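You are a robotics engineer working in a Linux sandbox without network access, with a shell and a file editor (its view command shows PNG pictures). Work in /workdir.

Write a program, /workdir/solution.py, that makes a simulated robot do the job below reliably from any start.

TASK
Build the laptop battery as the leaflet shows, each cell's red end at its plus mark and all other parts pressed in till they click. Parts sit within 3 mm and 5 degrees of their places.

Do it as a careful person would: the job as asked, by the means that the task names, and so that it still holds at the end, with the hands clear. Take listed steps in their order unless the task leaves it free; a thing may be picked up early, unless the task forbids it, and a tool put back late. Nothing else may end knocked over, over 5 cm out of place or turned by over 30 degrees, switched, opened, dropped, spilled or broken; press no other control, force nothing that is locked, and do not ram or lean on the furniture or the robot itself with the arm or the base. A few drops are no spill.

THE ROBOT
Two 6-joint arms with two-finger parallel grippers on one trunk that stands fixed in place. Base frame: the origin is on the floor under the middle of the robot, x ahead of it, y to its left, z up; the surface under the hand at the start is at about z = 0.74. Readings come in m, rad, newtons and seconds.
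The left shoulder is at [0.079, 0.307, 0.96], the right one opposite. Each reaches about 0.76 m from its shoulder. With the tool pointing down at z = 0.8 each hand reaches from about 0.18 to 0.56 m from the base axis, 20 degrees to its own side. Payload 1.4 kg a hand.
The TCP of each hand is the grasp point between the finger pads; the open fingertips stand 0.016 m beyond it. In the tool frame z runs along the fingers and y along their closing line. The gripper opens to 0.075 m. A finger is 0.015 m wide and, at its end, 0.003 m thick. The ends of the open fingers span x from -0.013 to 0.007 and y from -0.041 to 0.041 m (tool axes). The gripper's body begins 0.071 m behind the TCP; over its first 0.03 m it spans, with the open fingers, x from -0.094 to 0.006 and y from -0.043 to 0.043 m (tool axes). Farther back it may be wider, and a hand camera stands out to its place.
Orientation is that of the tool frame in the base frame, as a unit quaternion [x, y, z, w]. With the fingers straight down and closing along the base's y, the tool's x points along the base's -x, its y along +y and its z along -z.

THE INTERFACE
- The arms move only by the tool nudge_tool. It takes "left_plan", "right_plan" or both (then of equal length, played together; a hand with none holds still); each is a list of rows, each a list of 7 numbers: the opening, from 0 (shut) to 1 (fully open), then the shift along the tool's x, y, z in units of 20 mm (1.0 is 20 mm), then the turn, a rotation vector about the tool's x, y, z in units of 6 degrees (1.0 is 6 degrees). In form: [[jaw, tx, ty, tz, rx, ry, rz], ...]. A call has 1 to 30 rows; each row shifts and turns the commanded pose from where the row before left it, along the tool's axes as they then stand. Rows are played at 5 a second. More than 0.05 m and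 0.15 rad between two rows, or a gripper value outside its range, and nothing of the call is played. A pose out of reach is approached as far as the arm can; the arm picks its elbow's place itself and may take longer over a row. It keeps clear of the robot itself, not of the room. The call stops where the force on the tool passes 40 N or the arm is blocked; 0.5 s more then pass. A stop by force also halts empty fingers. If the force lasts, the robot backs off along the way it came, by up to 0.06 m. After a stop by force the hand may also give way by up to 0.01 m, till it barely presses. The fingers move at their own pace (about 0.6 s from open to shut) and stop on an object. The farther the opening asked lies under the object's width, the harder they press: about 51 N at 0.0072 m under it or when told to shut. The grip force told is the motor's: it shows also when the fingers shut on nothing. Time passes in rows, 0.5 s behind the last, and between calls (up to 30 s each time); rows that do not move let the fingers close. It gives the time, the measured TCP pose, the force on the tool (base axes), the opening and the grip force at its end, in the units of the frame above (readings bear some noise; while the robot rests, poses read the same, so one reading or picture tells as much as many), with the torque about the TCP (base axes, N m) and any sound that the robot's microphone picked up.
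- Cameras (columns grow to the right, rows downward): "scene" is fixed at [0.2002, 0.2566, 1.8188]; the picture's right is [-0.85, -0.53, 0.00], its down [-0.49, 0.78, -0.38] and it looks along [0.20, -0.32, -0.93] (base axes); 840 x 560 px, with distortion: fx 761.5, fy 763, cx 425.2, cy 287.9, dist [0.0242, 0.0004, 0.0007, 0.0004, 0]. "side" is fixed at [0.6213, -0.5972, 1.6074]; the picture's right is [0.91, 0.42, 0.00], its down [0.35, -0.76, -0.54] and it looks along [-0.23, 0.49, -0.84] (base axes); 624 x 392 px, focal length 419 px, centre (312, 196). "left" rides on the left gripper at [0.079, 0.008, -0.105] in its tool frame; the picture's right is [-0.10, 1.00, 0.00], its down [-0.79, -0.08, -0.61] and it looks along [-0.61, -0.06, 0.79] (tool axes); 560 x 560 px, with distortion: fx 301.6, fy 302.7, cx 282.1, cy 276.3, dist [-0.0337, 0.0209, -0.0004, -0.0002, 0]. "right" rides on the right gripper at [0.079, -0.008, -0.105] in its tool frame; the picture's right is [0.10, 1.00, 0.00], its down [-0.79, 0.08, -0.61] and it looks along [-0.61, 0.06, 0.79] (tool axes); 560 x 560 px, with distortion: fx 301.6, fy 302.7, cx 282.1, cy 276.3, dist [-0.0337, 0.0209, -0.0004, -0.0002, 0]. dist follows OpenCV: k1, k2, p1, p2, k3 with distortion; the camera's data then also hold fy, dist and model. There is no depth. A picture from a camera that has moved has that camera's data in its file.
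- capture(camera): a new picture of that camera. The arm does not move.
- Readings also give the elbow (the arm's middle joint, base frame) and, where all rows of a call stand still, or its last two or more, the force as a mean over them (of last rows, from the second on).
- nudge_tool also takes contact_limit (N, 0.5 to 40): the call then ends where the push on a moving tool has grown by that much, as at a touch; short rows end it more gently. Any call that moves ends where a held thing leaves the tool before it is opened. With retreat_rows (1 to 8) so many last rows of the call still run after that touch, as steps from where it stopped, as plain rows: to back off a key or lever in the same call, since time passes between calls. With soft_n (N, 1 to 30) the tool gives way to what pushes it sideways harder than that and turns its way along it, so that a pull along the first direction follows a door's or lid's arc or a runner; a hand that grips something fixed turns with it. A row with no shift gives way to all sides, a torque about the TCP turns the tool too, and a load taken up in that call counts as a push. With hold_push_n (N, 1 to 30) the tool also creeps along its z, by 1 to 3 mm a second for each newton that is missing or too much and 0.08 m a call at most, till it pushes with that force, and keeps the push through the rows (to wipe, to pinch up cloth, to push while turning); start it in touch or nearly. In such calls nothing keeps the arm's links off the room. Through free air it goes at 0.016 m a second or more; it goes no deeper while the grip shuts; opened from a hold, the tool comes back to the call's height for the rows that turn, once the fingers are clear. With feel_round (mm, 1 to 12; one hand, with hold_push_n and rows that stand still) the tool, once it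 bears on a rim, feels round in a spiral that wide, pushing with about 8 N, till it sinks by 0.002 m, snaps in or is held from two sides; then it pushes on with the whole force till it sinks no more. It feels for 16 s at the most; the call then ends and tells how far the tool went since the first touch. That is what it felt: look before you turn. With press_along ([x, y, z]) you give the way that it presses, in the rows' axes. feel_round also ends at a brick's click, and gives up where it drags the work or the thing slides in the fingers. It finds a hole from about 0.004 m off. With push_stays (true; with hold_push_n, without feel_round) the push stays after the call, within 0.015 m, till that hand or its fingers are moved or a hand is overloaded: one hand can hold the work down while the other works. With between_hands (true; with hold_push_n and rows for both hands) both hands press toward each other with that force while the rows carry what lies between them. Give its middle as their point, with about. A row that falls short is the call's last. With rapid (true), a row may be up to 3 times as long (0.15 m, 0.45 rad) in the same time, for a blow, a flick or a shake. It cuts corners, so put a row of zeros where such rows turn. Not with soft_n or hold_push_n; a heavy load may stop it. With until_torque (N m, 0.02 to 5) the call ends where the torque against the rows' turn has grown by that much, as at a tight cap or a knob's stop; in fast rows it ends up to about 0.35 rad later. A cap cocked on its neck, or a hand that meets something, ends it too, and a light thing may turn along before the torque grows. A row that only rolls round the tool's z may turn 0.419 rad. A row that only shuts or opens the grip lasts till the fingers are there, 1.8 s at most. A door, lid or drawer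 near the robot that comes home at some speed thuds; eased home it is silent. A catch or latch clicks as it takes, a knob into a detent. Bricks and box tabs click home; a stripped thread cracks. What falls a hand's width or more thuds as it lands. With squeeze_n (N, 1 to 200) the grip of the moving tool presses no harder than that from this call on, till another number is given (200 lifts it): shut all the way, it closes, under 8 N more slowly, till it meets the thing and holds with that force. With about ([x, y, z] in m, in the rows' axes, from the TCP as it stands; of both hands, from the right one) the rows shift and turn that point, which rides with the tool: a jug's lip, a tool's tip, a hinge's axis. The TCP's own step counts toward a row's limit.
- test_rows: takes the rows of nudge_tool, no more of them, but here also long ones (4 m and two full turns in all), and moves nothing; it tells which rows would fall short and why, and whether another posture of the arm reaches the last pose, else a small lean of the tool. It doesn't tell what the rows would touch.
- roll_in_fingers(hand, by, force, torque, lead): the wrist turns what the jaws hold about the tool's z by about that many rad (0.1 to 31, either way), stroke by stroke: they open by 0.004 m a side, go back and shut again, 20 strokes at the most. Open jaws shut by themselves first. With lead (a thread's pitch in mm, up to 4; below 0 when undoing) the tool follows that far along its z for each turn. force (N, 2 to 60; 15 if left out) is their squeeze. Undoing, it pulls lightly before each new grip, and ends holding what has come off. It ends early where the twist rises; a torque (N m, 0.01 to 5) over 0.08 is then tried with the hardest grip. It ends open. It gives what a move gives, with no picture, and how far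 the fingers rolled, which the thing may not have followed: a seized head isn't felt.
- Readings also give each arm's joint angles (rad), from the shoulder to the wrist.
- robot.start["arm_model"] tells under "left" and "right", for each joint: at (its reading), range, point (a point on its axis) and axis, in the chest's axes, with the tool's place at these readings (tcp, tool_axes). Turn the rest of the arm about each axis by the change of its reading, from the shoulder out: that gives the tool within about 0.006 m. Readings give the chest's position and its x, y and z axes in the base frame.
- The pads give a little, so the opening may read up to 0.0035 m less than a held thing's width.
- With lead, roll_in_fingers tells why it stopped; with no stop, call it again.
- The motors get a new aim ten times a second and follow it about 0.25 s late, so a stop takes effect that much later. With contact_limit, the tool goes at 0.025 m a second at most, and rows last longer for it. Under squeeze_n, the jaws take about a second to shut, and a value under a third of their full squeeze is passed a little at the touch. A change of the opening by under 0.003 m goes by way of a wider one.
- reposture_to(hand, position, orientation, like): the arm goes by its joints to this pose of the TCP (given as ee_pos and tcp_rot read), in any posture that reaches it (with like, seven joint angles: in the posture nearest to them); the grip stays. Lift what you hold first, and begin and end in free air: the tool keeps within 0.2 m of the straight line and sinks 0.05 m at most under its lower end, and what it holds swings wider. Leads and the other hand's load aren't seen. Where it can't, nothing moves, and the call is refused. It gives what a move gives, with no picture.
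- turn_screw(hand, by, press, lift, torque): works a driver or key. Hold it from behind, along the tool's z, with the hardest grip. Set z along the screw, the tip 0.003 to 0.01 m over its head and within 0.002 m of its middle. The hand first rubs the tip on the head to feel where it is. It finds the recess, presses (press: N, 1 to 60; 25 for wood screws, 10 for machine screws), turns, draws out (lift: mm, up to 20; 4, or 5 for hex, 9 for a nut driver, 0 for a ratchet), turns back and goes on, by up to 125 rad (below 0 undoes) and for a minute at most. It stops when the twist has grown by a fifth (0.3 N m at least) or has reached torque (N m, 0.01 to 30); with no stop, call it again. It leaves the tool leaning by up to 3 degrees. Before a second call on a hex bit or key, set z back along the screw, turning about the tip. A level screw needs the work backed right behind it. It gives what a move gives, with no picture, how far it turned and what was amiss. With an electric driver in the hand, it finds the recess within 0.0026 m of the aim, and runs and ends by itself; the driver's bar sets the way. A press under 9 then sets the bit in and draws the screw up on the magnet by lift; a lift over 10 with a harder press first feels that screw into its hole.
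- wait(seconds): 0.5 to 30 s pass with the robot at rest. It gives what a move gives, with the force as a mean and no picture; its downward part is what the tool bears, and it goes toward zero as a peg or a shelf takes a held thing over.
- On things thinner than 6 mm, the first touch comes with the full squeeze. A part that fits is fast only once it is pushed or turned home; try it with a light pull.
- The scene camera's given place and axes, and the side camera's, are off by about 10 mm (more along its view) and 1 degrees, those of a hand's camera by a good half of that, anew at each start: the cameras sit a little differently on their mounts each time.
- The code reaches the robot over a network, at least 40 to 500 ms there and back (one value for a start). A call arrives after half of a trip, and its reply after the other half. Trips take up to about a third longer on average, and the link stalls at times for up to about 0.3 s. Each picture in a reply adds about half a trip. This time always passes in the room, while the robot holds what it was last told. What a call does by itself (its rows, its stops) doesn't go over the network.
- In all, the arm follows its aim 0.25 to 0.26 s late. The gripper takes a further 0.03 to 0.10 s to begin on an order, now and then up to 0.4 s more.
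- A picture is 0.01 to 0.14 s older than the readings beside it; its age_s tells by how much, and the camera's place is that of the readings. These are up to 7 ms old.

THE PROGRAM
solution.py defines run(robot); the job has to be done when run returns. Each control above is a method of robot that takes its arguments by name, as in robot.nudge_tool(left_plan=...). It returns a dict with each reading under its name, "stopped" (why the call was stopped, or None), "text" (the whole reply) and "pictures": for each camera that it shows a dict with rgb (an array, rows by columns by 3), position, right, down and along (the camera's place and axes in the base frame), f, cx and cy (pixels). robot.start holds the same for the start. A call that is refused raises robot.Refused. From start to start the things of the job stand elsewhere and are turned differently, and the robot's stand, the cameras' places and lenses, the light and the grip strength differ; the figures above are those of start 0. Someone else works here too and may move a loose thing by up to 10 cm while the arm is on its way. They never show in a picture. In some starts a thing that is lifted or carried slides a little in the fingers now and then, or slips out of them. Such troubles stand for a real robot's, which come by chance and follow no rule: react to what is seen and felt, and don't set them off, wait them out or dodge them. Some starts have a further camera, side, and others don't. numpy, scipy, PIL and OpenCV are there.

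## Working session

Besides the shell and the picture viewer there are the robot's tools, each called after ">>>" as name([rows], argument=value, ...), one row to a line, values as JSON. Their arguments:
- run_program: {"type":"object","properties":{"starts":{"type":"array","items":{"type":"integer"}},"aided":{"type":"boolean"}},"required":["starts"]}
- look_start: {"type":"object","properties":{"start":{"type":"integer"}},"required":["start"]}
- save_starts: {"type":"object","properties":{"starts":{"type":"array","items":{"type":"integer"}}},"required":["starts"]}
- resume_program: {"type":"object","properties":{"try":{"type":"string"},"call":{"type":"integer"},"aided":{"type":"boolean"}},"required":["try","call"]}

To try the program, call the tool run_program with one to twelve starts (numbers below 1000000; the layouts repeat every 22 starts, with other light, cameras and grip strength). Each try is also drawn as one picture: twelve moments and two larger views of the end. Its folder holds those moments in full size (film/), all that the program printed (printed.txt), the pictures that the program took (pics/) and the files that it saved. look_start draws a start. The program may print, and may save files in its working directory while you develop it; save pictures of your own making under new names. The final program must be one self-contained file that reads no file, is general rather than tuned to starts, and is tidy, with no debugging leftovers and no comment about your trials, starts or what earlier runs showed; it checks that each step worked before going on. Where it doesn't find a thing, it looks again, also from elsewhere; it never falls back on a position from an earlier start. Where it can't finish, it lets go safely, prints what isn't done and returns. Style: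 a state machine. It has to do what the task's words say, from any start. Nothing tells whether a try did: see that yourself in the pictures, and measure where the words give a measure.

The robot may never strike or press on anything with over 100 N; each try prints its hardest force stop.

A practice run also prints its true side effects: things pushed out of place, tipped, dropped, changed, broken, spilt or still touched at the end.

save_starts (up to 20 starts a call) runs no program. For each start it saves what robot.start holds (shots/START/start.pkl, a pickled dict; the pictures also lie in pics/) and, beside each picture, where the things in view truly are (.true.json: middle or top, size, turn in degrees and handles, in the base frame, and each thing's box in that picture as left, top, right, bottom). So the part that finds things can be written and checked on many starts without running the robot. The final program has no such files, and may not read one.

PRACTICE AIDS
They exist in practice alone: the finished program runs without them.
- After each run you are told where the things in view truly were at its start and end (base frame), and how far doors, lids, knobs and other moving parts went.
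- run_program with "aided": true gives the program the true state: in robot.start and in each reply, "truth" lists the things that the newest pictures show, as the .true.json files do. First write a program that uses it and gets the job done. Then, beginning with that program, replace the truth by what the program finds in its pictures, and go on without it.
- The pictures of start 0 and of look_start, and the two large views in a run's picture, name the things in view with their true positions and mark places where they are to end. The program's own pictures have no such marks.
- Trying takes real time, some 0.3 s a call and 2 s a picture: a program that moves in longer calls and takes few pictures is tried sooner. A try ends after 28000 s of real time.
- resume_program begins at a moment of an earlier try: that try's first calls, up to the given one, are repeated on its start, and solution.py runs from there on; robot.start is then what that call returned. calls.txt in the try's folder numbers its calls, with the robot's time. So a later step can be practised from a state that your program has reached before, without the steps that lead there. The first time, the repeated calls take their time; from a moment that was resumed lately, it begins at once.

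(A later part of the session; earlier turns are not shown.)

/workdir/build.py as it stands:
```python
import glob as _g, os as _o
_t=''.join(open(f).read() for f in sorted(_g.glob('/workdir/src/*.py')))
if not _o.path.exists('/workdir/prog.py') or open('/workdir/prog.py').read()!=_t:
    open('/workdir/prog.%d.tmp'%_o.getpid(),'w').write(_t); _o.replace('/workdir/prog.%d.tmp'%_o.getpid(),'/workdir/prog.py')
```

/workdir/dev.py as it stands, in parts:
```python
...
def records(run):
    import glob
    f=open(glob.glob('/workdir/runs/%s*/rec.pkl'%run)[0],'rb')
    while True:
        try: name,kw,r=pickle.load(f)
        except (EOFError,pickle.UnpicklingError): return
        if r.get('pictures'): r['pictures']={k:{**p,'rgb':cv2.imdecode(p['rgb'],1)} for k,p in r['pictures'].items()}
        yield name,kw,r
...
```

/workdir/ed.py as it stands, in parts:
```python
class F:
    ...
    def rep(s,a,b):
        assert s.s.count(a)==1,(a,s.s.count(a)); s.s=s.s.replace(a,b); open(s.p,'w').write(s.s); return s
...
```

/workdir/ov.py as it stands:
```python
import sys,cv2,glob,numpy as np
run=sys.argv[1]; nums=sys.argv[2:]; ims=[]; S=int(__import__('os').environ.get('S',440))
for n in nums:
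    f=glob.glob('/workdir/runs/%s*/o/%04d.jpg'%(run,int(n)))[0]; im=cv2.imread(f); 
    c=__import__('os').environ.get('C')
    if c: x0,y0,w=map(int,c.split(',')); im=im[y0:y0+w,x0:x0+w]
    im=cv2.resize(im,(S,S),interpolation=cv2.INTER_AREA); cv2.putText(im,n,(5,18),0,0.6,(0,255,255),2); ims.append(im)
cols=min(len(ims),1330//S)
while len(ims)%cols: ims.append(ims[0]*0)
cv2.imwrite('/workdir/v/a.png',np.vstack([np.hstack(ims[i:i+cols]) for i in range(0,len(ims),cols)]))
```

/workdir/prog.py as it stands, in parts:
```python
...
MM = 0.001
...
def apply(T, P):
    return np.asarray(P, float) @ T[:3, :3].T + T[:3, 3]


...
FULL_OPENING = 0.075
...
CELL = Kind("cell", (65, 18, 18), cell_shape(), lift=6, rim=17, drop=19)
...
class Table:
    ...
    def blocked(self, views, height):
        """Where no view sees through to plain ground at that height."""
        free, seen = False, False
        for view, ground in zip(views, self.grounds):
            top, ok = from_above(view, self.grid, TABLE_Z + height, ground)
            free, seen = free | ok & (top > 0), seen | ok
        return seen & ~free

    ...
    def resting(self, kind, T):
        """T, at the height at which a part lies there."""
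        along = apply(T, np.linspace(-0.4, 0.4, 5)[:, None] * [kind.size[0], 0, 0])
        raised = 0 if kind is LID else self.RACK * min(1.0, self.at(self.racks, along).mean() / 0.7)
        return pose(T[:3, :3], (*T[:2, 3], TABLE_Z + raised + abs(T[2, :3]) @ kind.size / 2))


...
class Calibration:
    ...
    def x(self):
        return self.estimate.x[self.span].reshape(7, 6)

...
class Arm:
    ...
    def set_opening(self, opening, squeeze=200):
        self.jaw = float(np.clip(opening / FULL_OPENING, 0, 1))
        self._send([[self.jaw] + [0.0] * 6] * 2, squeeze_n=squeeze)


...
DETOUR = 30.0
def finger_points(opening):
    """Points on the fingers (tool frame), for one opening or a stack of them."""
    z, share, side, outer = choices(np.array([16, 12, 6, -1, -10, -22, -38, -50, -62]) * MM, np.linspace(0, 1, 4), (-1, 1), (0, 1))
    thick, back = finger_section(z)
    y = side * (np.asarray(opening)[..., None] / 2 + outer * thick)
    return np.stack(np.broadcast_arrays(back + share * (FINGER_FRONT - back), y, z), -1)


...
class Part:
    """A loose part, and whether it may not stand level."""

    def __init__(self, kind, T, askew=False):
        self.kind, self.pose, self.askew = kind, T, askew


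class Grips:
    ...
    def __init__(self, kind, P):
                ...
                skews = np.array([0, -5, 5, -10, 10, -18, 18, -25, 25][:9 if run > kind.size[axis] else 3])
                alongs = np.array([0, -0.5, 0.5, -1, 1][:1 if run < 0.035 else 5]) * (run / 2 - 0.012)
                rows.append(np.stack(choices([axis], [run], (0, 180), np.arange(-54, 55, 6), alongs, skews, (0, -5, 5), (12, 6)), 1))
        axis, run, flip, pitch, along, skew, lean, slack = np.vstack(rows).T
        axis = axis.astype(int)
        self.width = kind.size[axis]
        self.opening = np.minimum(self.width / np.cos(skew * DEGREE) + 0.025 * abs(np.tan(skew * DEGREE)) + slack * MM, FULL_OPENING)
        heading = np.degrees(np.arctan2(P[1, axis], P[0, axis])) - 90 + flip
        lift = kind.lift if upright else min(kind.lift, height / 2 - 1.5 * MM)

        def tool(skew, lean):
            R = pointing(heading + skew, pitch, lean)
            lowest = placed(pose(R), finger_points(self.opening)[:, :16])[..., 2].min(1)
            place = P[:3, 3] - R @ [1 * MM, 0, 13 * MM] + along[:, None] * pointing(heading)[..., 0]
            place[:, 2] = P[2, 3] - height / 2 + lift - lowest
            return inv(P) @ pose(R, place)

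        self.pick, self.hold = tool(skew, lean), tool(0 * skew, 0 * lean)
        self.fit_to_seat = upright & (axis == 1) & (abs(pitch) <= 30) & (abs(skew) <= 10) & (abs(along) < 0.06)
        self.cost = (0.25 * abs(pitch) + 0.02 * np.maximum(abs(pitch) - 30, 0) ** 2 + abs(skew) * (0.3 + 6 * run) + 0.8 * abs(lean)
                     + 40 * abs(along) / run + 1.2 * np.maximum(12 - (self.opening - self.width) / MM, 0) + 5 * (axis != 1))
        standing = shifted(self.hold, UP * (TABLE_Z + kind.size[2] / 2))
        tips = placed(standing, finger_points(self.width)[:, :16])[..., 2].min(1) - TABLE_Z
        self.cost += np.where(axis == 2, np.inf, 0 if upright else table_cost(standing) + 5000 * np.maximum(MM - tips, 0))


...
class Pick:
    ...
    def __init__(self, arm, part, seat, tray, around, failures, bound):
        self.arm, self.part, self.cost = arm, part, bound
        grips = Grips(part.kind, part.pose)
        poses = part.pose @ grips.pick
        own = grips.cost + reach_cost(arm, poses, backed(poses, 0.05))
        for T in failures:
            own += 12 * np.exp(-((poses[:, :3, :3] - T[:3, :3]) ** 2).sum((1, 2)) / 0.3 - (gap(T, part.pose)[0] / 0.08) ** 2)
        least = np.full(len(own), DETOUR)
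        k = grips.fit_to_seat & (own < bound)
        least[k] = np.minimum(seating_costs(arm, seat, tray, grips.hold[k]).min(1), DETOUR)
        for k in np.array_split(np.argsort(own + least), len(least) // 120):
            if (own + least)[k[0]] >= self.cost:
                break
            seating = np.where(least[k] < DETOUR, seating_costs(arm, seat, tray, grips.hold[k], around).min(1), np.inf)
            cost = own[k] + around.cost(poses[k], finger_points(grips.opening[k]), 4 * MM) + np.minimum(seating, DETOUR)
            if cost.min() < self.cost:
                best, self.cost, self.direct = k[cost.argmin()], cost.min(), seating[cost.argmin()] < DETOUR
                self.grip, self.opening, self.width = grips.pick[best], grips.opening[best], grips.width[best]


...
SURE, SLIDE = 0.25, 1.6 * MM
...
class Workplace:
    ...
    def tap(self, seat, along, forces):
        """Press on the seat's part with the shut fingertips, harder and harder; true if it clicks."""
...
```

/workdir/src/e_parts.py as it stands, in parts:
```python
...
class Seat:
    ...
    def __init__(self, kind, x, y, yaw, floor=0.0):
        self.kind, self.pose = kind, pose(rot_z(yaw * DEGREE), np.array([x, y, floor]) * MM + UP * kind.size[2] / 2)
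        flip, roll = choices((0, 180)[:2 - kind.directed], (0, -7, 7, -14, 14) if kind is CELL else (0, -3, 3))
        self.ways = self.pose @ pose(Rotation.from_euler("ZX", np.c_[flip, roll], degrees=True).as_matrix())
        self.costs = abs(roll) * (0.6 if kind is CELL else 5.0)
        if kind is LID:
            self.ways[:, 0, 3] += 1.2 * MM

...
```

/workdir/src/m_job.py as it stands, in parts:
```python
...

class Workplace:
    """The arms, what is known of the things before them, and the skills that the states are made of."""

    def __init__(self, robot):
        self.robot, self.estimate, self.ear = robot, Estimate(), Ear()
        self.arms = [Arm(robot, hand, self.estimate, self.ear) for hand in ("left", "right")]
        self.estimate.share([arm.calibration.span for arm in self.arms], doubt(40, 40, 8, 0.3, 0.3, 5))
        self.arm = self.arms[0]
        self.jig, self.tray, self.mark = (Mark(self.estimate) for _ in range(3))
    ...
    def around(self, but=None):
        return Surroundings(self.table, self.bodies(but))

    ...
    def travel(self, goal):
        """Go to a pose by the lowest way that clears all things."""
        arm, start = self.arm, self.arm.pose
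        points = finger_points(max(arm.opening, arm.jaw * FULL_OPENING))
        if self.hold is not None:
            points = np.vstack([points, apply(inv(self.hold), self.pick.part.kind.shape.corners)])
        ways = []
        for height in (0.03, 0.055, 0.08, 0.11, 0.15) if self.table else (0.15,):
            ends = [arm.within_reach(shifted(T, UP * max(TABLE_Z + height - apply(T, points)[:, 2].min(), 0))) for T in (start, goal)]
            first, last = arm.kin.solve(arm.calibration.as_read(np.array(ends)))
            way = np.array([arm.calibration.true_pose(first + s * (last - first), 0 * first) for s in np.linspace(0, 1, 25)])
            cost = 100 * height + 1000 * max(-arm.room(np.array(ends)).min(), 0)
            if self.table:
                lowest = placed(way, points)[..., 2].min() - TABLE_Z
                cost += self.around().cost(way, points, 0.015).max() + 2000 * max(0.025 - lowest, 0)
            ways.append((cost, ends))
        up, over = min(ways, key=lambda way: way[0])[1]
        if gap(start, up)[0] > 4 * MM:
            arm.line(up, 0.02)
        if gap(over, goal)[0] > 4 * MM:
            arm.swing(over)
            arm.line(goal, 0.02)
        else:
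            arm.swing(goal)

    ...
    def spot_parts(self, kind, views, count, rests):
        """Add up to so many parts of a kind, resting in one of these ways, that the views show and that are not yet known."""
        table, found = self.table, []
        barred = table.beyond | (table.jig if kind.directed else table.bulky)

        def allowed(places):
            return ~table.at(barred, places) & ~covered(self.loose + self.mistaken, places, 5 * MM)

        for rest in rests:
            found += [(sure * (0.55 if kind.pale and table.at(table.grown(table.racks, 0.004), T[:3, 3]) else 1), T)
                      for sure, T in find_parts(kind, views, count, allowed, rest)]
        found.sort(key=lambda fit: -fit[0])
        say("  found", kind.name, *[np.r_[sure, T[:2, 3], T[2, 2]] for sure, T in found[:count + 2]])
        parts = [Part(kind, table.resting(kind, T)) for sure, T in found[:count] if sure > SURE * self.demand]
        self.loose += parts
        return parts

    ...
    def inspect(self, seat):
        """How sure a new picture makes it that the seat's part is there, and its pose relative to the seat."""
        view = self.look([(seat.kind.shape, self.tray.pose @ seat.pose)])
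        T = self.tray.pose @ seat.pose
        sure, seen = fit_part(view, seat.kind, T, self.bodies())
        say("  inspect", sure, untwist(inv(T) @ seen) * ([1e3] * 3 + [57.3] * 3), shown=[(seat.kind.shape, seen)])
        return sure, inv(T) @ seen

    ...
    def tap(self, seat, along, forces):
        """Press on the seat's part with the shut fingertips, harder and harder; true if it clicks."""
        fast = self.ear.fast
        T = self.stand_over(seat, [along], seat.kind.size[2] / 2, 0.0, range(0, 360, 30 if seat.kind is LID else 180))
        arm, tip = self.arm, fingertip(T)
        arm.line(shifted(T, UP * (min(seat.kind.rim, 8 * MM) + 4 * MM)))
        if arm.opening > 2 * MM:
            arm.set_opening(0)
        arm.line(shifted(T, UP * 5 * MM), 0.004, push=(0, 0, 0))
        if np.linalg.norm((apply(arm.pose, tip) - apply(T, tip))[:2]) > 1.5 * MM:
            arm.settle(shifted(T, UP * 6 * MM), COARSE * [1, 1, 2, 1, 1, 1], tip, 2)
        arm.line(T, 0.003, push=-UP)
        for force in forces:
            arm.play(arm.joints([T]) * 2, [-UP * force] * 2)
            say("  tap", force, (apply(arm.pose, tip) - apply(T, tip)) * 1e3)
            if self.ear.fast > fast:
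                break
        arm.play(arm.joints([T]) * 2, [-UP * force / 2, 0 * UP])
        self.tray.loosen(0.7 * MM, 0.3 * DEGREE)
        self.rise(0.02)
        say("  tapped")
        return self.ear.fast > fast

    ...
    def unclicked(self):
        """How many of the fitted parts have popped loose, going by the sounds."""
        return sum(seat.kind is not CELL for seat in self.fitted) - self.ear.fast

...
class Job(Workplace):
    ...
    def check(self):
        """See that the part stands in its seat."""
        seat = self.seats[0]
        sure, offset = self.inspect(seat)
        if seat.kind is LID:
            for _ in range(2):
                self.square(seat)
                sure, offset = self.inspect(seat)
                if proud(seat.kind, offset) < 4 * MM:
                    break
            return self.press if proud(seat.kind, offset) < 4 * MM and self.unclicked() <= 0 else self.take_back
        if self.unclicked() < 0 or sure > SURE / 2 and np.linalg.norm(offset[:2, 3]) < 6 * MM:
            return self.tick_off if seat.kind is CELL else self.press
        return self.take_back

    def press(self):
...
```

```bash
cd /workdir; cat src/f_see.py src/f_table.py
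```

```text
# ---------------------------------------------------------------- finding things

TABLE_Z = 0.74
TRAY_FLOOR = 9.4 * MM
AREA = (0.10, 0.86, -0.62, 0.62)


def area_grid(cell):
    xs, ys = np.arange(AREA[0], AREA[1], cell), np.arange(AREA[2], AREA[3], cell)
    return np.stack(np.meshgrid(xs, ys, indexing="ij"), -1)


def from_above(view, grid, z, image=None):
    """The picture laid on the level z, and where it shows that level."""
    C = apply(inv(view.T), np.concatenate([grid, np.full(grid.shape[:-1] + (1,), z)], -1))
    uv = view.pixels(C).astype(np.float32)
    ok = (C[..., 2] > 0.03) & (abs(C[..., :2]).max(-1) < 1.1 * C[..., 2]) & view.clear(uv)
    return cv2.remap(view.tone if image is None else image, uv[..., 0], uv[..., 1], cv2.INTER_LINEAR), ok


def find_tray(view, tilt):
    """The tray's likeliest pose in a picture whose camera may be tilted by some degrees; the share of edges that match."""
    cell, z = 2.5 * MM, TABLE_Z + TRAY_FLOOR
    grid = area_grid(cell)
    top, ok = from_above(view, grid, z, cv2.GaussianBlur(view.tone, (0, 0), 0.8))
    top[~ok] = np.sqrt(COLOURS["mat"])
    span = np.arange(-62, 63) * cell
    eye = np.array([0.0, 0.0, 5.0])
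    spots = np.stack(np.meshgrid(span, span, [0.0], indexing="ij"), -1).reshape(-1, 3)
    depth, solid, _ = TRAY_IN_JIG.cast(eye, spots - eye)
    drawn = np.sqrt(np.where(np.isfinite(depth)[:, None], TRAY_IN_JIG.colours[solid], COLOURS["mat"])).astype(np.float32)
    drawn = cv2.GaussianBlur(drawn.reshape(125, 125, 3), (0, 0), 0.8)
    inner = (abs(spots - (0.005, 0, 0)) <= (0.046, 0.154, 1)).all(1).reshape(125, 125).astype(np.float32)

    def contrast(image):
        return image - cv2.GaussianBlur(image, (0, 0), 5)

    top, drawn = contrast(top), contrast(drawn) * inner[..., None]
    energy, scored = (top ** 2).sum(2), []
    for degrees in range(0, 180, 4):
        turn = cv2.getRotationMatrix2D((62, 62), degrees, 1)
        pattern, window = cv2.warpAffine(drawn, turn, (125, 125)), cv2.warpAffine(inner, turn, (125, 125))
        score = cv2.matchTemplate(top, pattern, cv2.TM_CCORR) / np.sqrt(cv2.matchTemplate(energy, window, cv2.TM_CCORR) + 500)
        i, j = np.unravel_index(score.argmax(), score.shape)
        scored.append((score[i, j], degrees, grid[i + 62, j + 62]))
    peaks, fits = [], []
    for _, degrees, at in sorted(scored, key=lambda s: -s[0]):
        if len(peaks) < 3 and all(np.linalg.norm(at - other) > 0.03 for other in peaks):
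            peaks.append(at)
            for flip in (0, math.pi):
                R = rot_z(math.radians(degrees) + flip)
                T = pose(R, np.r_[at, z] + (R[:, 0] * -0.01 if flip else 0))
                for reaches in ([8, 6], [6, 3, 2]):
                    T = fit_motion(view, [(TRAY_IN_JIG, T)], [], T, doubt(8, 8, 8, tilt, tilt, 3), reaches)[0] @ T
                share = fit_motion(view, [(TRAY_IN_JIG, T)], [], T, doubt(1, 1, 1, 0.2, 0.2, 0.2), [2])[1]
                fits.append((share * min(1.0, 1.5 * view.clear(view.project(apply(T, TRAY.points))).mean()), T))
    share, T = max(fits, key=lambda f: f[0])
    return T, share


def colour_balance(view, jig):
    """The factors that bring the mat round the jig to its usual colour."""
    x, y = choices(np.arange(-0.065, 0.08, 0.005), np.arange(-0.17, 0.171, 0.005))
    ring = np.c_[x, y, 0 * x - TRAY_FLOOR][abs(x - 0.005) > 0.05]
    uv = view.project(apply(jig, ring))
    u, v = np.round(uv[view.clear(uv)]).astype(int).T
    return COLOURS["mat"] / (np.median(view.tone[v, u], 0) ** 2 - 4) if len(u) > 30 else np.full(3, np.nan)


def likeness(tone, colour, leeway=0.2):
    """How well tones go with a colour in light that may be stronger or weaker, from 0 to 1."""
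    ratio = np.log((tone * tone + 10) / (np.asarray(colour, np.float32) + 14))
    bright = ratio.mean(-1)
    return np.exp(-0.5 * (((ratio - bright[..., None]) ** 2).sum(-1) / leeway ** 2 + (bright / 0.35) ** 2))


def plain_ground(view):
    """The pixels that show the mat or the bare table beside it."""
    if view.plain is None:
        soft = cv2.GaussianBlur(view.tone, (0, 0), 1.3)
        slope = np.linalg.norm(np.dstack([cv2.Sobel(soft, -1, 1, 0), cv2.Sobel(soft, -1, 0, 1)]), axis=2) / 8
        smooth = cv2.erode(np.uint8((slope < 0.2) & ~view.hidden), np.ones((3, 3), np.uint8))
        _, label, stats, _ = cv2.connectedComponentsWithStats(smooth, connectivity=4)
        mat = likeness(soft, COLOURS["mat"], 0.1) > 0.25
        beside = cv2.dilate(cv2.erode(np.uint8(mat), np.ones((7, 7), np.uint8)), np.ones((25, 25), np.uint8)) > 0
        ground = np.zeros(label.shape, np.uint8)
        for k in np.nonzero(stats[1:, cv2.CC_STAT_AREA] > 400)[0] + 1:
            patch = label == k
            colour = np.median(view.tone[patch], 0) ** 2
            pale, warm = colour.min() > 0.65 * colour.max() and colour.mean() > 130, colour[0] > 1.08 * colour[2]
            if mat[patch].mean() > 0.5 or pale and ((beside & patch).sum() > 60 or warm) and patch.sum() > 1000:
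                ground[patch] = 1
        view.plain = cv2.dilate(ground, np.ones((7, 7), np.uint8))
    return view.plain


def vantage_worth(view, P):
    """How steeply and from how near a view looks at points."""
    ray = view.T[:3, 3] - P
    return ray[..., 2] ** 6 / (ray * ray).sum(-1) ** 4


def mosaic(views, images, grid, z):
    """Grey images of the views, laid together on the level z."""
    total, weights, P = 0, 1e-6, np.dstack([grid, np.full(grid.shape[:2], z)])
    for view, image in zip(views, images):
        top, ok = from_above(view, grid, z, image)
        weight = ok * vantage_worth(view, P)
        total, weights = total + top * weight, weights + weight
    return (total / weights).astype(np.float32)


def agreement(view, shape, T, others=()):
    """How well a shape at T explains the colours inside its outline, and how sharp that outline is on all sides."""
    uv = view.project(apply(T, shape.corners))
    low, high = uv.min(0) - 6, uv.max(0) + 6
    step = max(1.0, (high - low).max() / 120)
    uv = np.stack(np.meshgrid(*[np.arange(a, b, step) for a, b in zip(low, high)]), -1).astype(np.float32)
    sights = view.sights(uv.reshape(-1, 2))
    depth, face, colour = (a.reshape(uv.shape[:2] + a.shape[1:]) for a in cast(view, [(shape, T)], sights))
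    clear = view.clear(uv) & (depth <= cast(view, list(others), sights)[0].reshape(depth.shape))
    body = cv2.GaussianBlur(np.float32(face >= 0), (0, 0), 1.2)
    shown, rim = clear & (face >= 0), clear & (abs(body - 0.5) < 0.2)
    if min(shown.sum(), rim.sum()) < 10:
        return 0.0

    def tones(at):
        return cv2.remap(view.tone, *at.astype(np.float32).T[:, :, None], cv2.INTER_LINEAR)[:, 0]

    outward = -unit(np.stack(np.gradient(body)[::-1], -1)[rim] + 1e-9)
    profile = np.array([tones(uv[rim] + k * outward) for k in range(-3, 4)])
    drawn = np.where((face >= 0)[..., None], np.sqrt(colour + 4), np.median(profile[-1], 0)).astype(np.float32)
    drawn, seen = cv2.GaussianBlur(drawn, (0, 0), 0.9 / step)[shown], tones(uv[shown])
    miss = seen - drawn * np.clip((seen * drawn).sum() / (drawn ** 2).sum(), 0.78, 1.18)
    miss = np.linalg.norm(miss - 0.5 * miss.mean(1, keepdims=True), axis=1).mean()
    sharp = np.minimum(np.linalg.norm(profile[3:] - profile[:-3], axis=2).max(0) / 1.2, 1)
    along = unit(np.diff(view.project(apply(T, [(-MM, 0, 0), (MM, 0, 0)])), axis=0)[0])
    sector = np.round(np.angle((outward @ [1, 1j]) / complex(*along)) / (math.pi / 2)) % 4
    closed = sorted(np.median(sharp[sector == k]) if (sector == k).sum() > 2 else 0.7 for k in range(4))
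    return float(np.mean(closed[:2]) * closed[0] ** 0.3 * math.exp(-0.5 * (miss / 1.4) ** 2))


def likely_spots(shape, rest, views, count, allowed):
    """Poses on the table at which something of the shape's size and colour stands out."""
    length, width, height = abs(rest) @ shape.size
    cell = max(2 * MM, width / 12)
    grid, images = area_grid(cell), []
    for view in views:
        image, tone = np.zeros(view.tone.shape[:2], np.float32), view.tone[plain_ground(view) == 0]
        like = np.maximum(*(likeness(tone, shape.colours[0] * shade) for shade in (1, SIDE_SHADE)))
        image[plain_ground(view) == 0] = like * (1 - likeness(tone, COLOURS["mat"], 0.07))
        images.append(image)
    top = mosaic(views, images, grid, TABLE_Z + 0.7 * height)
    span = np.arange(-round(0.6 * length / cell) - 8, round(0.6 * length / cell) + 9) * cell
    yaws, scores = np.arange(0, 180, 180 / max(8, length / 0.004)) * DEGREE, []
    for yaw in yaws:
        local = np.stack(np.meshgrid(span, span, indexing="ij"), -1) @ rot_z(yaw)[:2, :2]
        beyond = abs(local) - (length / 2, max(width / 2, 5 * MM))
        masks = [np.clip(0.5 - beyond.max(2) / cell, 0, 1)]
        masks += [(abs(beyond[..., k] - 10 * MM) < 4 * MM) & (beyond[..., 1 - k] < MM) & (s * local[..., k] > 0)
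                  for k in (0, 1) for s in (-1, 1)]
        inside, *sides = (cv2.filter2D(top, -1, mask / mask.sum()) for mask in masks)
        scores.append(inside - 0.6 * np.max(sides, 0) - 0.6 * np.mean(sides, 0))
    scores, spots = np.array(scores).reshape(len(yaws), -1), []
    places = grid.reshape(-1, 2)
    best = scores.max(0) * allowed(places)
    while len(spots) < count and best.max() > 0.05:
        k = best.argmax()
        R = rot_z(yaws[scores[:, k].argmax()])
        spots.append(pose(R @ rest, (*places[k], TABLE_Z + height / 2)))
        best[(abs((places - places[k]) @ R[:2, :2]) < (0.7 * length, 0.6 * width + 6 * MM)).all(1)] = 0
    return spots


def match_part(view, kind, T, reach, turns):
    """The pose within reach of T, turned by one of some angles, whose drawing is most like the picture."""
    middle = view.project(T[:3, 3])
    pixel = gap(view.T, T)[0] / view.focal[0]
    step = max(1.0, kind.size[0] / 50 / pixel)
    half, slack = int(0.6 * np.linalg.norm(kind.size) / pixel / step) + 2, int(reach / pixel / step) + 1
    span = np.arange(-half - slack, half + slack + 1) * step
    uv = (middle + np.stack(np.meshgrid(span, span), -1)).astype(np.float32)
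    seen, ground = (cv2.remap(image, uv[..., 0], uv[..., 1], cv2.INTER_LINEAR) for image in (view.tone, view.ground))
    clear = np.float32(view.clear(uv))
    standing = clear * np.minimum(((seen - ground) ** 2).sum(2), 16)
    layers = clear[..., None] * np.dstack([(seen * seen).sum(2), -2 * seen, clear])
    sights, best = view.sights(uv[slack:-slack, slack:-slack].reshape(-1, 2)), (-np.inf, T)
    for turn in turns:
        U = pose(rot_z(turn * DEGREE) @ T[:3, :3], T[:3, 3])
        _, face, colour = cast(view, [(kind.shape, U)], sights)
        body = np.float32(face >= 0).reshape(2 * half + 1, -1)
        drawn = cv2.GaussianBlur(np.float32(np.sqrt(colour + 4)).reshape(*body.shape, 3) * body[..., None], (3, 3), 0.8)
        drawn *= (body / (cv2.GaussianBlur(body, (3, 3), 0.8) + 1e-6))[..., None]
        pattern = np.dstack([body, drawn, (drawn * drawn).sum(2)])
        miss = sum(cv2.matchTemplate(layers[..., k], pattern[..., k], cv2.TM_CCORR) for k in range(5))
        score = (cv2.matchTemplate(standing, body, cv2.TM_CCORR) - 0.5 * miss) / max(body.sum(), 1)
        row, column = np.unravel_index(score.argmax(), score.shape)
        if score.max() > best[0]:
            best = score.max(), pose(U[:3, :3], view.on_plane(uv[half + row, half + column], T[2, 3]))
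    return best[1]


def fit_part(view, kind, T, others=()):
    """How sure it is that a picture shows a part near T, and its pose."""
    M, share, _ = fit_motion(view, [(kind.shape, T)], list(others), pose(None, T[:3, 3]), doubt(3, 3, 1, 1, 1, 6), [6, 3, 2])
    return share * agreement(view, kind.shape, M @ T, others), M @ T


def best_views(views, shape, T):
    """The views that show a shape at T well, the best first."""
    showing = [(vantage_worth(view, T[:3, 3]) * view.clear(view.project(apply(T, shape.points[::4]))).mean() ** 6, view)
               for view in views]
    return [view for worth, view in sorted(showing, key=lambda s: -s[0]) if worth > 0.15]


def find_parts(kind, views, count, allowed, rest=np.eye(3)):
    """Where parts of a kind seem to lie, each with how sure that is, the surest first."""
    turns = np.arange(0, 180, 15) if kind.size[0] < 0.035 else np.array([-6, 0, 6])
    turns, rough, found = np.r_[turns, turns + 180] if kind.directed else turns, [], []
    for T in likely_spots(kind.shape, rest, views, count + int(0.5 / kind.size[0]), allowed):
        for view in best_views(views, kind.shape, T)[:2]:
            rough.append((*fit_part(view, kind, match_part(view, kind, T, 8 * MM, turns)), view))
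            if rough[-1][0] > 0.5:
                break
    for sure, T, first in sorted(rough, key=lambda fit: -fit[0])[:count + 6]:
        if allowed(T[:2, 3]) and all(gap(T, other)[0] > 12 * MM for _, other in found):
            more = [fit_part(view, kind, match_part(view, kind, T, 5 * MM, [0]))[0]
                    for view in best_views(views, kind.shape, T)[:4] if view is not first]
            found.append((np.mean(sorted([sure] + more)[-3:]), pose(rot_z(yaw_of(T @ pose(rest.T))) @ rest, T[:3, 3])))
    return sorted(found, key=lambda f: -f[0])


def covered(parts, places, margin):
    """Which places on the table lie under one of the parts, or within the margin of it."""
    hits = [(abs((places - part.pose[:2, 3]) @ part.pose[:2, :3]) < part.kind.size / 2 + margin).all(-1) for part in parts]
    return np.any(hits, 0) if hits else np.zeros(places.shape[:-1], bool)


class Table:
    """Maps of what stays put: the mat, the low racks on it, and how high other things may stand."""

    CELL, RACK = 4 * MM, 4 * MM

    def __init__(self, views, jig):
        self.grid = area_grid(self.CELL)
        self.in_jig = apply(inv(jig), np.dstack([self.grid, 0 * self.grid[..., 0]]))[..., :2]
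        colours = [likeness(cv2.blur(view.tone, (3, 3)), COLOURS["mat"], 0.1) for view in views]
        bare = self.opened(mosaic(views, colours, self.grid, TABLE_Z) > 0.25, 0.03)
        label = cv2.connectedComponents(np.uint8(self.grown(bare, 0.05)))[1]
        extent = self.in_jig[bare & (label == np.bincount(label[bare]).argmax())]
        self.mat = ((self.in_jig >= extent.min(0)) & (self.in_jig <= extent.max(0))).all(2)
        self.jig = (abs(self.in_jig - (0.005, 0)) < (0.041, 0.148)).all(2)
        self.beyond = self.in_jig[..., 0] < extent[:, 0].min() - 0.025
        self.grounds = []
        for view in views:
            pixels = np.stack(np.meshgrid(np.arange(2, view.width, 4), np.arange(2, view.height, 4)), -1)
            floor = apply(inv(jig), view.on_plane(pixels, TABLE_Z))[..., 0] < extent[:, 0].min() - 0.015
            self.grounds.append(plain_ground(view) | cv2.resize(np.uint8(floor), (view.width, view.height)))
        self.bulky = self.jig | self.grown(self.opened(self.blocked(views, 0.0), 0.04), 0.004)
        pale = [np.float32((colour < 0.25) & (view.tone.min(2) > 9.5)) for view, colour in zip(views, colours)]
        pale = mosaic(views, pale, self.grid, TABLE_Z) > 0.5
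        self.racks = self.opened(~self.grown(~self.grown(pale & self.mat & ~self.jig, 0.012), 0.012), 0.036)
        self.clutter = self.heights = self.near_heights = None

    def disc(self, radius):
        return cv2.getStructuringElement(cv2.MORPH_ELLIPSE, (2 * round(radius / self.CELL) + 1,) * 2)

    def grown(self, image, radius):
        return cv2.dilate(np.float32(image), self.disc(radius)).astype(image.dtype)

    def opened(self, mask, width):
        return cv2.morphologyEx(np.uint8(mask), cv2.MORPH_OPEN, self.disc(width / 2)) > 0

    def at(self, image, P):
        index = np.round((np.asarray(P)[..., :2] - self.grid[0, 0]) / self.CELL).astype(int)
        return image[np.clip(index[..., 0], 0, image.shape[0] - 1), np.clip(index[..., 1], 0, image.shape[1] - 1)]

    def blocked(self, views, height):
        """Where no view sees through to plain ground at that height."""
        free, seen = False, False
        for view, ground in zip(views, self.grounds):
            top, ok = from_above(view, self.grid, TABLE_Z + height, ground)
            free, seen = free | ok & (top > 0), seen | ok
        return seen & ~free

    def carve(self, views, bodies):
        """Work out the heights of all things but these bodies."""
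        for view, ground in zip(views, self.grounds):
            for shape, T in bodies:
                corners = apply(T, shape.corners + np.sign(shape.corners - shape.corners.mean(0)) * 5 * MM)
                if (apply(inv(view.T), corners)[:, 2] > 0.05).all():
                    cv2.fillConvexPoly(ground, cv2.convexHull(np.int32(view.project(corners))), 1)
        self.clutter, self.heights = self.blocked(views, 0.0), np.zeros(self.mat.shape)
        solid = self.opened(self.clutter & ~self.mat, 0.01)
        self.racks &= ~self.opened(self.clutter, 0.036)
        for height in np.arange(0.005, 0.16, 0.01):
            solid &= self.blocked(views, height)
            self.heights[solid] = height + 0.005
        self.heights, self.near_heights = self.grown(self.heights, 0.006), self.grown(self.heights, 0.018)
        self.grounds = None

    def resting(self, kind, T):
        """T, at the height at which a part lies there."""
        along = apply(T, np.linspace(-0.4, 0.4, 5)[:, None] * [kind.size[0], 0, 0])
        raised = 0 if kind is LID else self.RACK * min(1.0, self.at(self.racks, along).mean() / 0.7)
        return pose(T[:3, :3], (*T[:2, 3], TABLE_Z + raised + abs(T[2, :3]) @ kind.size / 2))
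```

```bash
cd /workdir; python -c "
exec(open('dev.py').read())
rs=list(records('031'))
print(len(rs))
for i,(n,kw,r) in enumerate(rs[:50]):
    if i>=33:
        t=[(x['name'],x['centre'],x['yaw'],x['tilt']) for x in r.get('truth',[]) if 'foot' in x['name']]
        print(i+691,n,r['clock'],r['right_ee_pos'],r['right_opening'],r['right_force'],t)
"; S=440 python ov.py 031 727 729
```

```text
272
724 nudge_tool 1139.7 [0.4001, -0.0518, 0.8367] 0.0359 [0.1, 0.0, -0.9] []
725 nudge_tool 1144.2 [0.6453, -0.1705, 0.8317] 0.0359 [1.5, 0.0, -0.3] []
726 nudge_tool 1145.8 [0.6467, -0.1705, 0.7888] 0.0359 [-0.4, 1.3, 0.7] []Traceback (most recent call last):
  File "<string>", line 8, in <module>
    print(i+691,n,r['clock'],r['right_ee_pos'],r['right_opening'],r['right_force'],t)
                  ~^^^^^^^^^
KeyError: 'clock'
```

View /workdir/v/a.png

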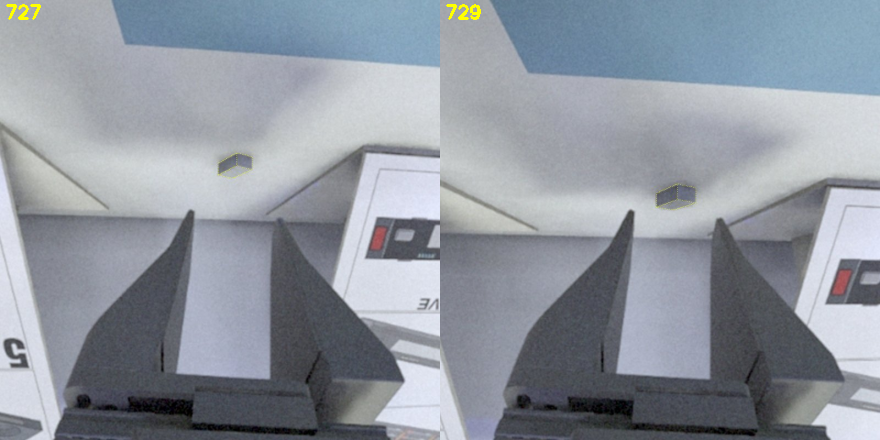

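```bash
cd /workdir; python -c "
exec(open('dev.py').read())
rs=list(records('031'))
for i,(n,kw,r) in enumerate(rs[:48]):
    if i>=35:
        t=[(x['centre'],x['yaw'],x['tilt']) for x in r.get('truth',[]) if 'foot' in x['name']]
        print(i+691,n,r.get('clock'),r.get('right_ee_pos'),r.get('right_opening'),r.get('right_force'),r.get('heard'),t)
"; cat src/d_grip.py | head -40
```

```text
726 nudge_tool 1145.8 [0.6467, -0.1705, 0.7888] 0.0359 [-0.4, 1.3, 0.7] None []
727 capture None None None None None []
728 nudge_tool 1148.3 [0.67, -0.1685, 0.7655] 0.0359 [-2.9, 0.4, 0.9] None []
729 capture None None None None None []
730 nudge_tool 1149.7 [0.6727, -0.1672, 0.768] 0.0359 [-2.8, -0.8, -0.1] None []
731 nudge_tool 1151.8 [0.6839, -0.1669, 0.7564] 0.0359 [-2.8, -0.6, 1.9] None []
732 nudge_tool 1153.0 [0.6857, -0.167, 0.7575] 0.0 [-1.7, -0.4, 0.5] None []
733 nudge_tool 1154.2 [0.6837, -0.1671, 0.7563] 0.0359 [-2.8, -0.5, 1.6] None []
734 nudge_tool 1156.7 [0.6531, -0.1664, 0.7846] 0.0359 [1.3, 0.4, -0.7] None []
735 nudge_tool 1160.2 [0.5576, -0.1568, 0.9431] 0.075 [-0.3, 0.6, -1.5] None []
736 capture None None None None None []
737 nudge_tool 1163.1 [0.5712, -0.2252, 0.9438] 0.075 [-0.3, 0.2, -0.2] None []
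738 capture None None None None None []


# ---------------------------------------------------------------- the gripper in its own camera

TIP = 16 * MM
FULL_OPENING = 0.075
FINGER_Z = np.array([-62.0, -50.0, -38.0, -11.2, -8.0, 6.0, 12.0, 16.0]) * MM
FINGER_THICK = np.array([27.0, 25.0, 18.6, 7.44, 6.87, 4.4, 3.34, 2.63]) * MM
FINGER_BACK = np.array([-60.0, -52.0, -43.4, -25.1, -22.9, -13.0, -7.1, -3.9]) * MM
FINGER_FRONT = 7 * MM


def finger_section(z):
    return np.interp(z, FINGER_Z, FINGER_THICK), np.interp(z, FINGER_Z, FINGER_BACK)


def finger_outline(opening):
    """Points on the fingers' outlines (tool frame), the outlines' directions, and the way out of the finger."""
    points, ways, outs = [], [], []
    z = np.linspace(15 * MM, -37 * MM, 40)
    thick, back = finger_section(z)
    for s in (-1, 1):
        lines = [(np.c_[FINGER_FRONT + 0 * z, s * (opening / 2 + thick), z], (0, s, 0)),
                 (np.c_[back, s * opening / 2 + 0 * z, z], (0, -s, 0)),
                 (np.array([[FINGER_FRONT, s * (opening / 2 + t), TIP] for t in np.linspace(0.8, 2, 12) * MM]), (0, 0, 1))]
        for line, out in lines:
            points.append(line)
            ways.append(unit(np.gradient(line, axis=0)))
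            outs.append(np.tile(out, (len(line), 1)))
    return np.vstack(points), np.vstack(ways), np.vstack(outs)


def fit_mount(views, mount, opening):
    """The camera's true pose in the tool frame, from the fingers' outline in pictures with one opening."""
    view, tone = views[0], np.mean([v.tone.mean(2) for v in views], 0)
    points, ways, outs = finger_outline(opening)
    x, prior = np.zeros(6), np.diag(1 / np.array([0.006] * 3 + [0.01] * 3) ** 2)

    def place(x):
        return pose(rot(x[3:]) @ mount[:3, :3], mount[:3, 3] + x[:3])
```

```bash
cd /workdir; cat ed.py; grep -h -A3 "STATE check.*cell" runs/030*/log.txt runs/029*/log.txt runs/028*/log.txt 2>/dev/null| grep inspect | head -20; cat t10.py; cat lg.py; free -m
```

```text
class F:
    def __init__(s,name): s.p='/workdir/src/%s.py'%name; s.s=open(s.p).read()
    def rep(s,a,b):
        assert s.s.count(a)==1,(a,s.s.count(a)); s.s=s.s.replace(a,b); open(s.p,'w').write(s.s); return s
    def between(s,a,b,new):
        assert s.s.count(a)==1,(a,s.s.count(a)); i=s.s.index(a); j=s.s.index(b,i) if b else len(s.s); s.s=s.s[:i]+new+s.s[j:]; open(s.p,'w').write(s.s); return s
  inspect 0.505 [-0.3 0.1 -2.2 0.0 1.8 -0.0]
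  inspect 0.501 [-1.2 0.7 -1.2 0.0 1.2 -0.5]
  inspect 0.523 [-0.2 0.2 -2.4 0.0 0.4 -0.6]
  inspect 0.53 [-0.0 -0.5 -2.8 0.0 0.2 -0.0]
  inspect 0.374 [-0.6 0.3 -0.5 -0.0 -2.4 -0.4]
  inspect 0.364 [-1.2 -0.2 -0.5 0.0 1.6 -0.9]
exec(open('dev.py').read())
import os
class Fake:
    def __init__(s,n): s.start=pickle.load(open('shots/%d/start.pkl'%n,'rb'))
def offline(s):
    job=Job(Fake(s)); d=survey(s); job.jig.put(d['jig'],0,0); job.tray.put(d['jig'],0,0); views=d['views']
    f='/tmp/off%d.pkl'%s
    if os.path.exists(f):
        job.table,loose=pickle.load(open(f,'rb')); job.loose=[Part(ALLK[k],T) for k,T in loose]; return job
    job.table=Table(views,job.jig.pose); kinds=[x.kind for x in job.seats]
    job.table.racks&=~covered(job.spot_parts(LID,views,1,LID.rests),job.table.grid,0.005)
    for k in dict.fromkeys(k for k in kinds if k is not LID): job.spot_parts(k,views,kinds.count(k),k.rests[:1])
    job.table.carve(views,[(p.kind.shape,p.pose) for p in job.loose])
    pickle.dump((job.table,[(ALLK.index(p.kind),p.pose) for p in job.loose]),open(f,'wb')); return job
if __name__=='__main__':
  for s in map(int,sys.argv[1:]):
    job=offline(s); print('start',s,job.jig.pose[:2,3],np.degrees(yaw_of(job.jig.pose)))
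    while job.seats:
        job.ear.snaps=99; t0=time.time(); st=job.choose(); p=job.pick
        if p is None: print('  none',job.seats[0].kind.name); job.tick_off(); continue
        T=p.part.pose@p.grip
        print('  %-9s %5s cost %5.1f %s at %s tilt %2.0f toolyaw %4.0f open %.1f/%.1f along %3.0f  %.1fs'%(p.part.kind.name[-9:],p.arm.hand,p.cost,'direct' if p.direct else 'STAGED',p.part.pose[:2,3].round(3),np.degrees(np.arccos(-T[2,2])),np.degrees(np.arctan2(T[1,1],T[0,1]))-90,p.opening*1e3,p.width*1e3,apply(p.grip,[.001,0,.013])[0]*1e3,time.time()-t0))
        job.arm=p.arm; job.loose.remove(p.part)
        if p.direct: job.tick_off()
        else:
            t0=time.time(); spot=free_spot(p.arm,p.grip,p.width,job.seats[0],job.arms,job.tray.pose,job.around())
            print('     spot',None if spot is None else (spot[:2,3].round(3),round(np.degrees(yaw_of(spot)))),'%.1fs'%(time.time()-t0))
            if spot is None or job.tries>3: job.tick_off()
            else: p.part.pose=spot; job.loose.append(p.part)
"compact log viewer: lg.py run from to [skip regex]"
import sys,glob,re
run=sys.argv[1]; a,b=int(sys.argv[2]),int(sys.argv[3]); skip=sys.argv[4] if len(sys.argv)>4 else 'look|found'
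call=0; out=[]
for l in open(glob.glob('/workdir/runs/%s*/log.txt'%run)[0]):
    l=l.rstrip(); m=re.match(r'STATE (\w+) call (\d+) real\d+ cpu\d+ (\d+)(.*?)( HEARD.*)?$',l)
    if m: call=int(m[2]); l='\n%s@%d%s'%(m[1].upper(),call,(' #%s%s'%(m[3],m[4]) if m[1]=='choose' else '')+(m[5] or ''))
    elif re.match(r'  (%s)'%skip,l): l=l[l.index(' HEARD'):] if 'HEARD' in l else ''
    else:
        l=re.sub(r'-?\d+\.\d+',lambda x:x[0] if 'pick' in l or 'look' in l or 'found' in l or (x.start()<14 and '[' not in l[:x.start()]) else ('%.1f'%float(x[0])).replace('-0.0','0').replace('.0',''),l); l=' |'+l[1:]
    if a<=call<=b: out.append(l)
print(''.join(out))
               total        used        free      shared  buff/cache   available
Mem:            3984         348        3396          13         470        3636
Swap:              0           0           0
```

```bash
cd /workdir; export OMP_NUM_THREADS=1; python - <<'E'
from ed import F
m=F('m_job')
m.rep('''class Workplace:''','''def misfit(kind, offset):
    """How far the ends of a part lie beside or over their places, from its pose relative to the seat."""
    ends = np.outer((-0.5, 0.5), kind.size * [1, 0, 0])
    return np.linalg.norm(np.maximum(apply(offset, ends) - ends, [-1, -1, 0]), axis=1).max()


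class Workplace:''')
m.rep('''        if self.unclicked() < 0 or sure > SURE / 2 and np.linalg.norm(offset[:2, 3]) < 6 * MM:
            return self.tick_off if seat.kind is CELL else self.press
        return self.take_back
''','''        near = sure > SURE / 2 and np.linalg.norm(offset[:2, 3]) < 6 * MM
        if seat.kind is not CELL:
            return self.tick_off if self.unclicked() < 0 else self.press if near else self.take_back
        if sure < SURE or misfit(CELL, offset) > 3 * MM:
            self.tap(seat, 0, (4, 8))
            sure, offset = self.inspect(seat)
        return self.tick_off if sure > SURE / 2 and misfit(CELL, offset) < 4.5 * MM else self.take_back
''')
m.rep('''        arm.set_opening(0)
        seen = inv''','''        arm.set_opening(0, 5)
        arm.set_opening(0)
        seen = inv''')
m.rep('''parts = [Part(kind, table.resting(kind, T)) for sure, T in found[:count] if sure > SURE * self.demand]''',
'''parts = [Part(kind, table.resting(kind, T), doubtful=sure < 2 * SURE * self.demand)
                 for sure, T in found[:count] if sure > SURE * self.demand]''')
m.rep('''        if self.table:
            cost += 5 * self.around().cost(poses, finger_points(FULL_OPENING), 0.02)''','''        if self.table:
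            cost += 40 * self.around().cost(poses, finger_points(FULL_OPENING), 0.02)''')
m.rep('''        barred = table.beyond | (table.jig if kind.directed else table.bulky)
''','''        barred = table.beyond | (table.jig if kind.directed else table.bulky) | (table.heights > 0.03)
''')
k=F('k_plan')
k.rep('''    """A loose part, and whether it may not stand level."""

    def __init__(self, kind, T, askew=False):
        self.kind, self.pose, self.askew = kind, T, askew''','''    """A loose part; whether it may not stand level, and whether it may be something else."""

    def __init__(self, kind, T, askew=False, doubtful=False):
        self.kind, self.pose, self.askew, self.doubtful = kind, T, askew, doubtful''')
k.rep('''        lift = kind.lift if upright else min(kind.lift, height / 2 - 1.5 * MM)
''','''        self.fit_to_seat = upright & (axis == 1) & (abs(pitch) <= 30) & (abs(skew) <= 10) & (abs(along) < 0.06)
        lift = np.where(self.fit_to_seat, kind.lift, min(kind.lift, height / 4))
''')
k.rep('''        self.fit_to_seat = upright & (axis == 1) & (abs(pitch) <= 30) & (abs(skew) <= 10) & (abs(along) < 0.06)
        self.cost''','''        self.cost''')
k.rep('''            cost = own[k] + around.cost(poses[k], finger_points(grips.opening[k]), 4 * MM) + np.minimum(seating, DETOUR)
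''','''            risk = around.cost(poses[k], finger_points(grips.opening[k]), 4 * MM)
            cost = own[k] + np.where(part.doubtful & (risk > 20), np.inf, risk) + np.minimum(seating, DETOUR)
''')
t=F('f_table')
t.rep('''self.clutter = self.heights = self.near_heights = None''','''self.clutter, self.heights, self.near_heights = self.bulky, np.zeros(self.mat.shape), np.zeros(self.mat.shape)''')
t.rep('''self.clutter, self.heights = self.blocked(views, 0.0), np.zeros(self.mat.shape)''','''self.clutter = self.blocked(views, 0.0)''')
E
sed -i "s/    if not hasattr(job,'demand'): .*/    for p in job.loose: p.doubtful=getattr(p,'doubtful',False)/" wrap.py
cat dev.py | head -60; python t10.py 3 | tail -8
```

```text
import sys; sys.path.insert(0,'/workdir'); exec(open('/workdir/build.py').read())
import prog; from prog import *
import pickle
np.set_printoptions(precision=4,suppress=True,linewidth=160)
DOWN=np.diag([-1.,1,-1])
def tool(p,yaw=0,pitch=0,lean=0):
    return pose(pointing(yaw,pitch,lean),p)
NOM={'left':pose(rot([-0.4973,-0.548,1.6005]),[0.079,0.008,-0.1053]),'right':pose(rot([-0.5338,-0.4834,1.4137]),[0.079,-0.008,-0.1053])}
def overlay(v,bodies,scale=3,col=(255,255,0),gamma=0.6):
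    im=cv2.resize((255*np.clip((v.tone**2-4)/255.,0,1)**gamma).astype(np.uint8),None,fx=scale,fy=scale,interpolation=cv2.INTER_CUBIC)
    for sh,T in bodies:
        X=apply(T,sh.edges(apply(inv(T),v.T[:3,3]))[0]); C=apply(inv(v.T),X); uv=v.pixels(C); k=np.nonzero(v.clear(uv)&(C[:,2]>0.02))[0]
        if len(k)==0: continue
        k=k[cast(v,bodies,C[k]/C[k,2:])[0]>C[k,2]-0.4*MM]
        for u in uv[k]: im[int((u[1]+.5)*scale),int((u[0]+.5)*scale)]=col
    return im
def sheet(ims,cols,name='v/a.png'):
    ims=list(ims)
    while len(ims)%cols: ims.append(ims[0]*0)
    cv2.imwrite('/workdir/'+name,np.vstack([np.hstack(ims[i:i+cols]) for i in range(0,len(ims),cols)])[...,::-1])
def shapefit(par,build,views,Ts,reaches,spread=None,fixed=(),others=None):
    from scipy.spatial import cKDTree
    keys=[k for k in par if k not in fixed]; x=np.array([par[k] for k in keys],float)
    for it,rng in enumerate(reaches):
        mk=lambda x:build({**par,**dict(zip(keys,x))})
        sh=Shape(mk(x)); b0=np.array([s[1:] for s in mk(x)],float).reshape(-1,3,2); dX=[]
        for j in range(len(x)):
            b=(np.sort(np.array([s[1:] for s in mk(x+np.eye(len(x))[j]*0.01)],float).reshape(-1,3,2),2)-np.sort(b0,2))/0.01*MM
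            dX.append(b[sh.solid,:,0]+sh.share*(b[...,1]-b[...,0])[sh.solid])
        dX=np.array(dX); tree=cKDTree(sh.points); Js=[];Ss=[];Ms=[];shs=[]
        for n,v in enumerate(views):
            ot=others[n] if others else []
            if spread is not None and it>0:
                M,s_,_=fit_motion(v,[(sh,Ts[n])],ot,Ts[n],spread,[2,2]); Ts[n]=M@Ts[n]; shs.append(s_)
            f=edge_matches(v,[(sh,Ts[n])],ot,rng,it>1,most=3000)
            if f is None: continue
            X,nr,shift,merit=f; k=tree.query(apply(inv(Ts[n]),X))[1]; uv=v.project(X)
            G=np.stack([((v.project(X+e*1e-5)-uv)*nr).sum(1)/1e-5 for e in Ts[n][:3,:3].T],1)
            Js.append(np.einsum('pkc,kc->kp',dX[:,k],G)); Ss.append(shift); Ms.append(merit)
        J=np.vstack(Js); S=np.vstack(Ss); Mt=np.vstack(Ms); d=np.zeros(len(x))
        for width in np.geomspace(rng/1.5,0.6,10):
            w=Mt*np.exp(-0.5*((S-(J@d)[:,None])/width)**2); w/=w.sum(1,keepdims=True)+0.15
            H=(J*w.sum(1)[:,None]).T@J+np.eye(len(x))*2; d=np.linalg.solve(H,J.T@(w*S).sum(1))
        x+=d; it==len(reaches)-1 and print(len(J),round(w.sum(1).mean(),3),np.round(shs,2))
    out={**par,**{k:round(float(a),2) for k,a in zip(keys,x)}}; print(out); return out
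class Rec:
    "records all replies for offline replay"
    def __init__(s,robot): s._r=robot; s.start=robot.start; s.Refused=robot.Refused; s.f=open('rec.pkl','wb'); s.n=0; s.sounds=[]; s.last=robot.start; s._put('start',{},robot.start)
    def _put(s,name,kw,r):
        r=dict(r)
        if r.get('pictures'): r['pictures']={k:{**p,'rgb':cv2.imencode('.jpg',np.ascontiguousarray(p['rgb']),[1,95])[1]} for k,p in r['pictures'].items()}
        pickle.dump((name,kw,r),s.f); s.f.flush()
    def __getattr__(s,name):
        def call(**kw):
            r=getattr(s._r,name)(**kw); s.n+=1; s._put(name,kw,r); s.last=r; s.sounds+=[r['heard']] if r.get('heard') else []; return r
        return call
def records(run):
    import glob
    f=open(glob.glob('/workdir/runs/%s*/rec.pkl'%run)[0],'rb')
    while True:
  cking tab  left cost  12.1 direct at [ 0.237 -0.05 ] tilt  6 toolyaw   -8 open 42.0/30.0 along   0  0.5s
  cking tab right cost  42.5 STAGED at [ 0.589 -0.236] tilt 30 toolyaw  -20 open 26.0/14.0 along  -0  0.1s
     spot (array([0.312, 0.048]), -151) 0.2s
  cking tab  left cost   0.8 direct at [0.312 0.048] tilt nan toolyaw -151 open 42.0/30.0 along   0  0.3s
  grey pad  right cost   6.0 direct at [0.217 0.013] tilt  0 toolyaw -183 open 23.2/11.2 along   0  0.2s
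  grey pad  right cost  63.9 STAGED at [ 0.673 -0.169] tilt 48 toolyaw    0 open 36.0/11.2 along   0  0.2s
     spot (array([0.312, 0.048]), 119) 0.2s
  grey pad   left cost   0.0 direct at [0.312 0.048] tilt  0 toolyaw  -61 open 23.2/11.2 along  -0  0.1s/workdir/t10.py:22: RuntimeWarning: invalid value encountered in arccos
  print('  %-9s %5s cost %5.1f %s at %s tilt %2.0f toolyaw %4.0f open %.1f/%.1f along %3.0f  %.1fs'%(p.part.kind.name[-9:],p.arm.hand,p.cost,'direct' if p.direct else 'STAGED',p.part.pose[:2,3].round(3),np.degrees(np.arccos(-T[2,2])),np.degrees(np.arctan2(T[1,1],T[0,1]))-90,p.opening*1e3,p.width*1e3,apply(p.grip,[.001,0,.013])[0]*1e3,time.time()-t0))
```

```bash
cd /workdir; echo "dict(truth=1,views=1,time=300,resume=('031_start3',723))" > opts.txt; ls runs/031_start3/j | head -12; sed -n 722,726p runs/031_start3/calls.txt
```

```text
0691_choose.pkl
0695_grip.pkl
0702_carry.pkl
0705_insert.pkl
0714_check.pkl
0715_press.pkl
0723_choose.pkl
0727_grip.pkl
0734_search.pkl
0762_choose.pkl
0766_search.pkl
0774_choose.pkl
722 1136.4 s nudge_tool
723 1138.0 s nudge_tool
724 1139.7 s nudge_tool
725 1144.2 s nudge_tool
726 1145.8 s nudge_tool
```

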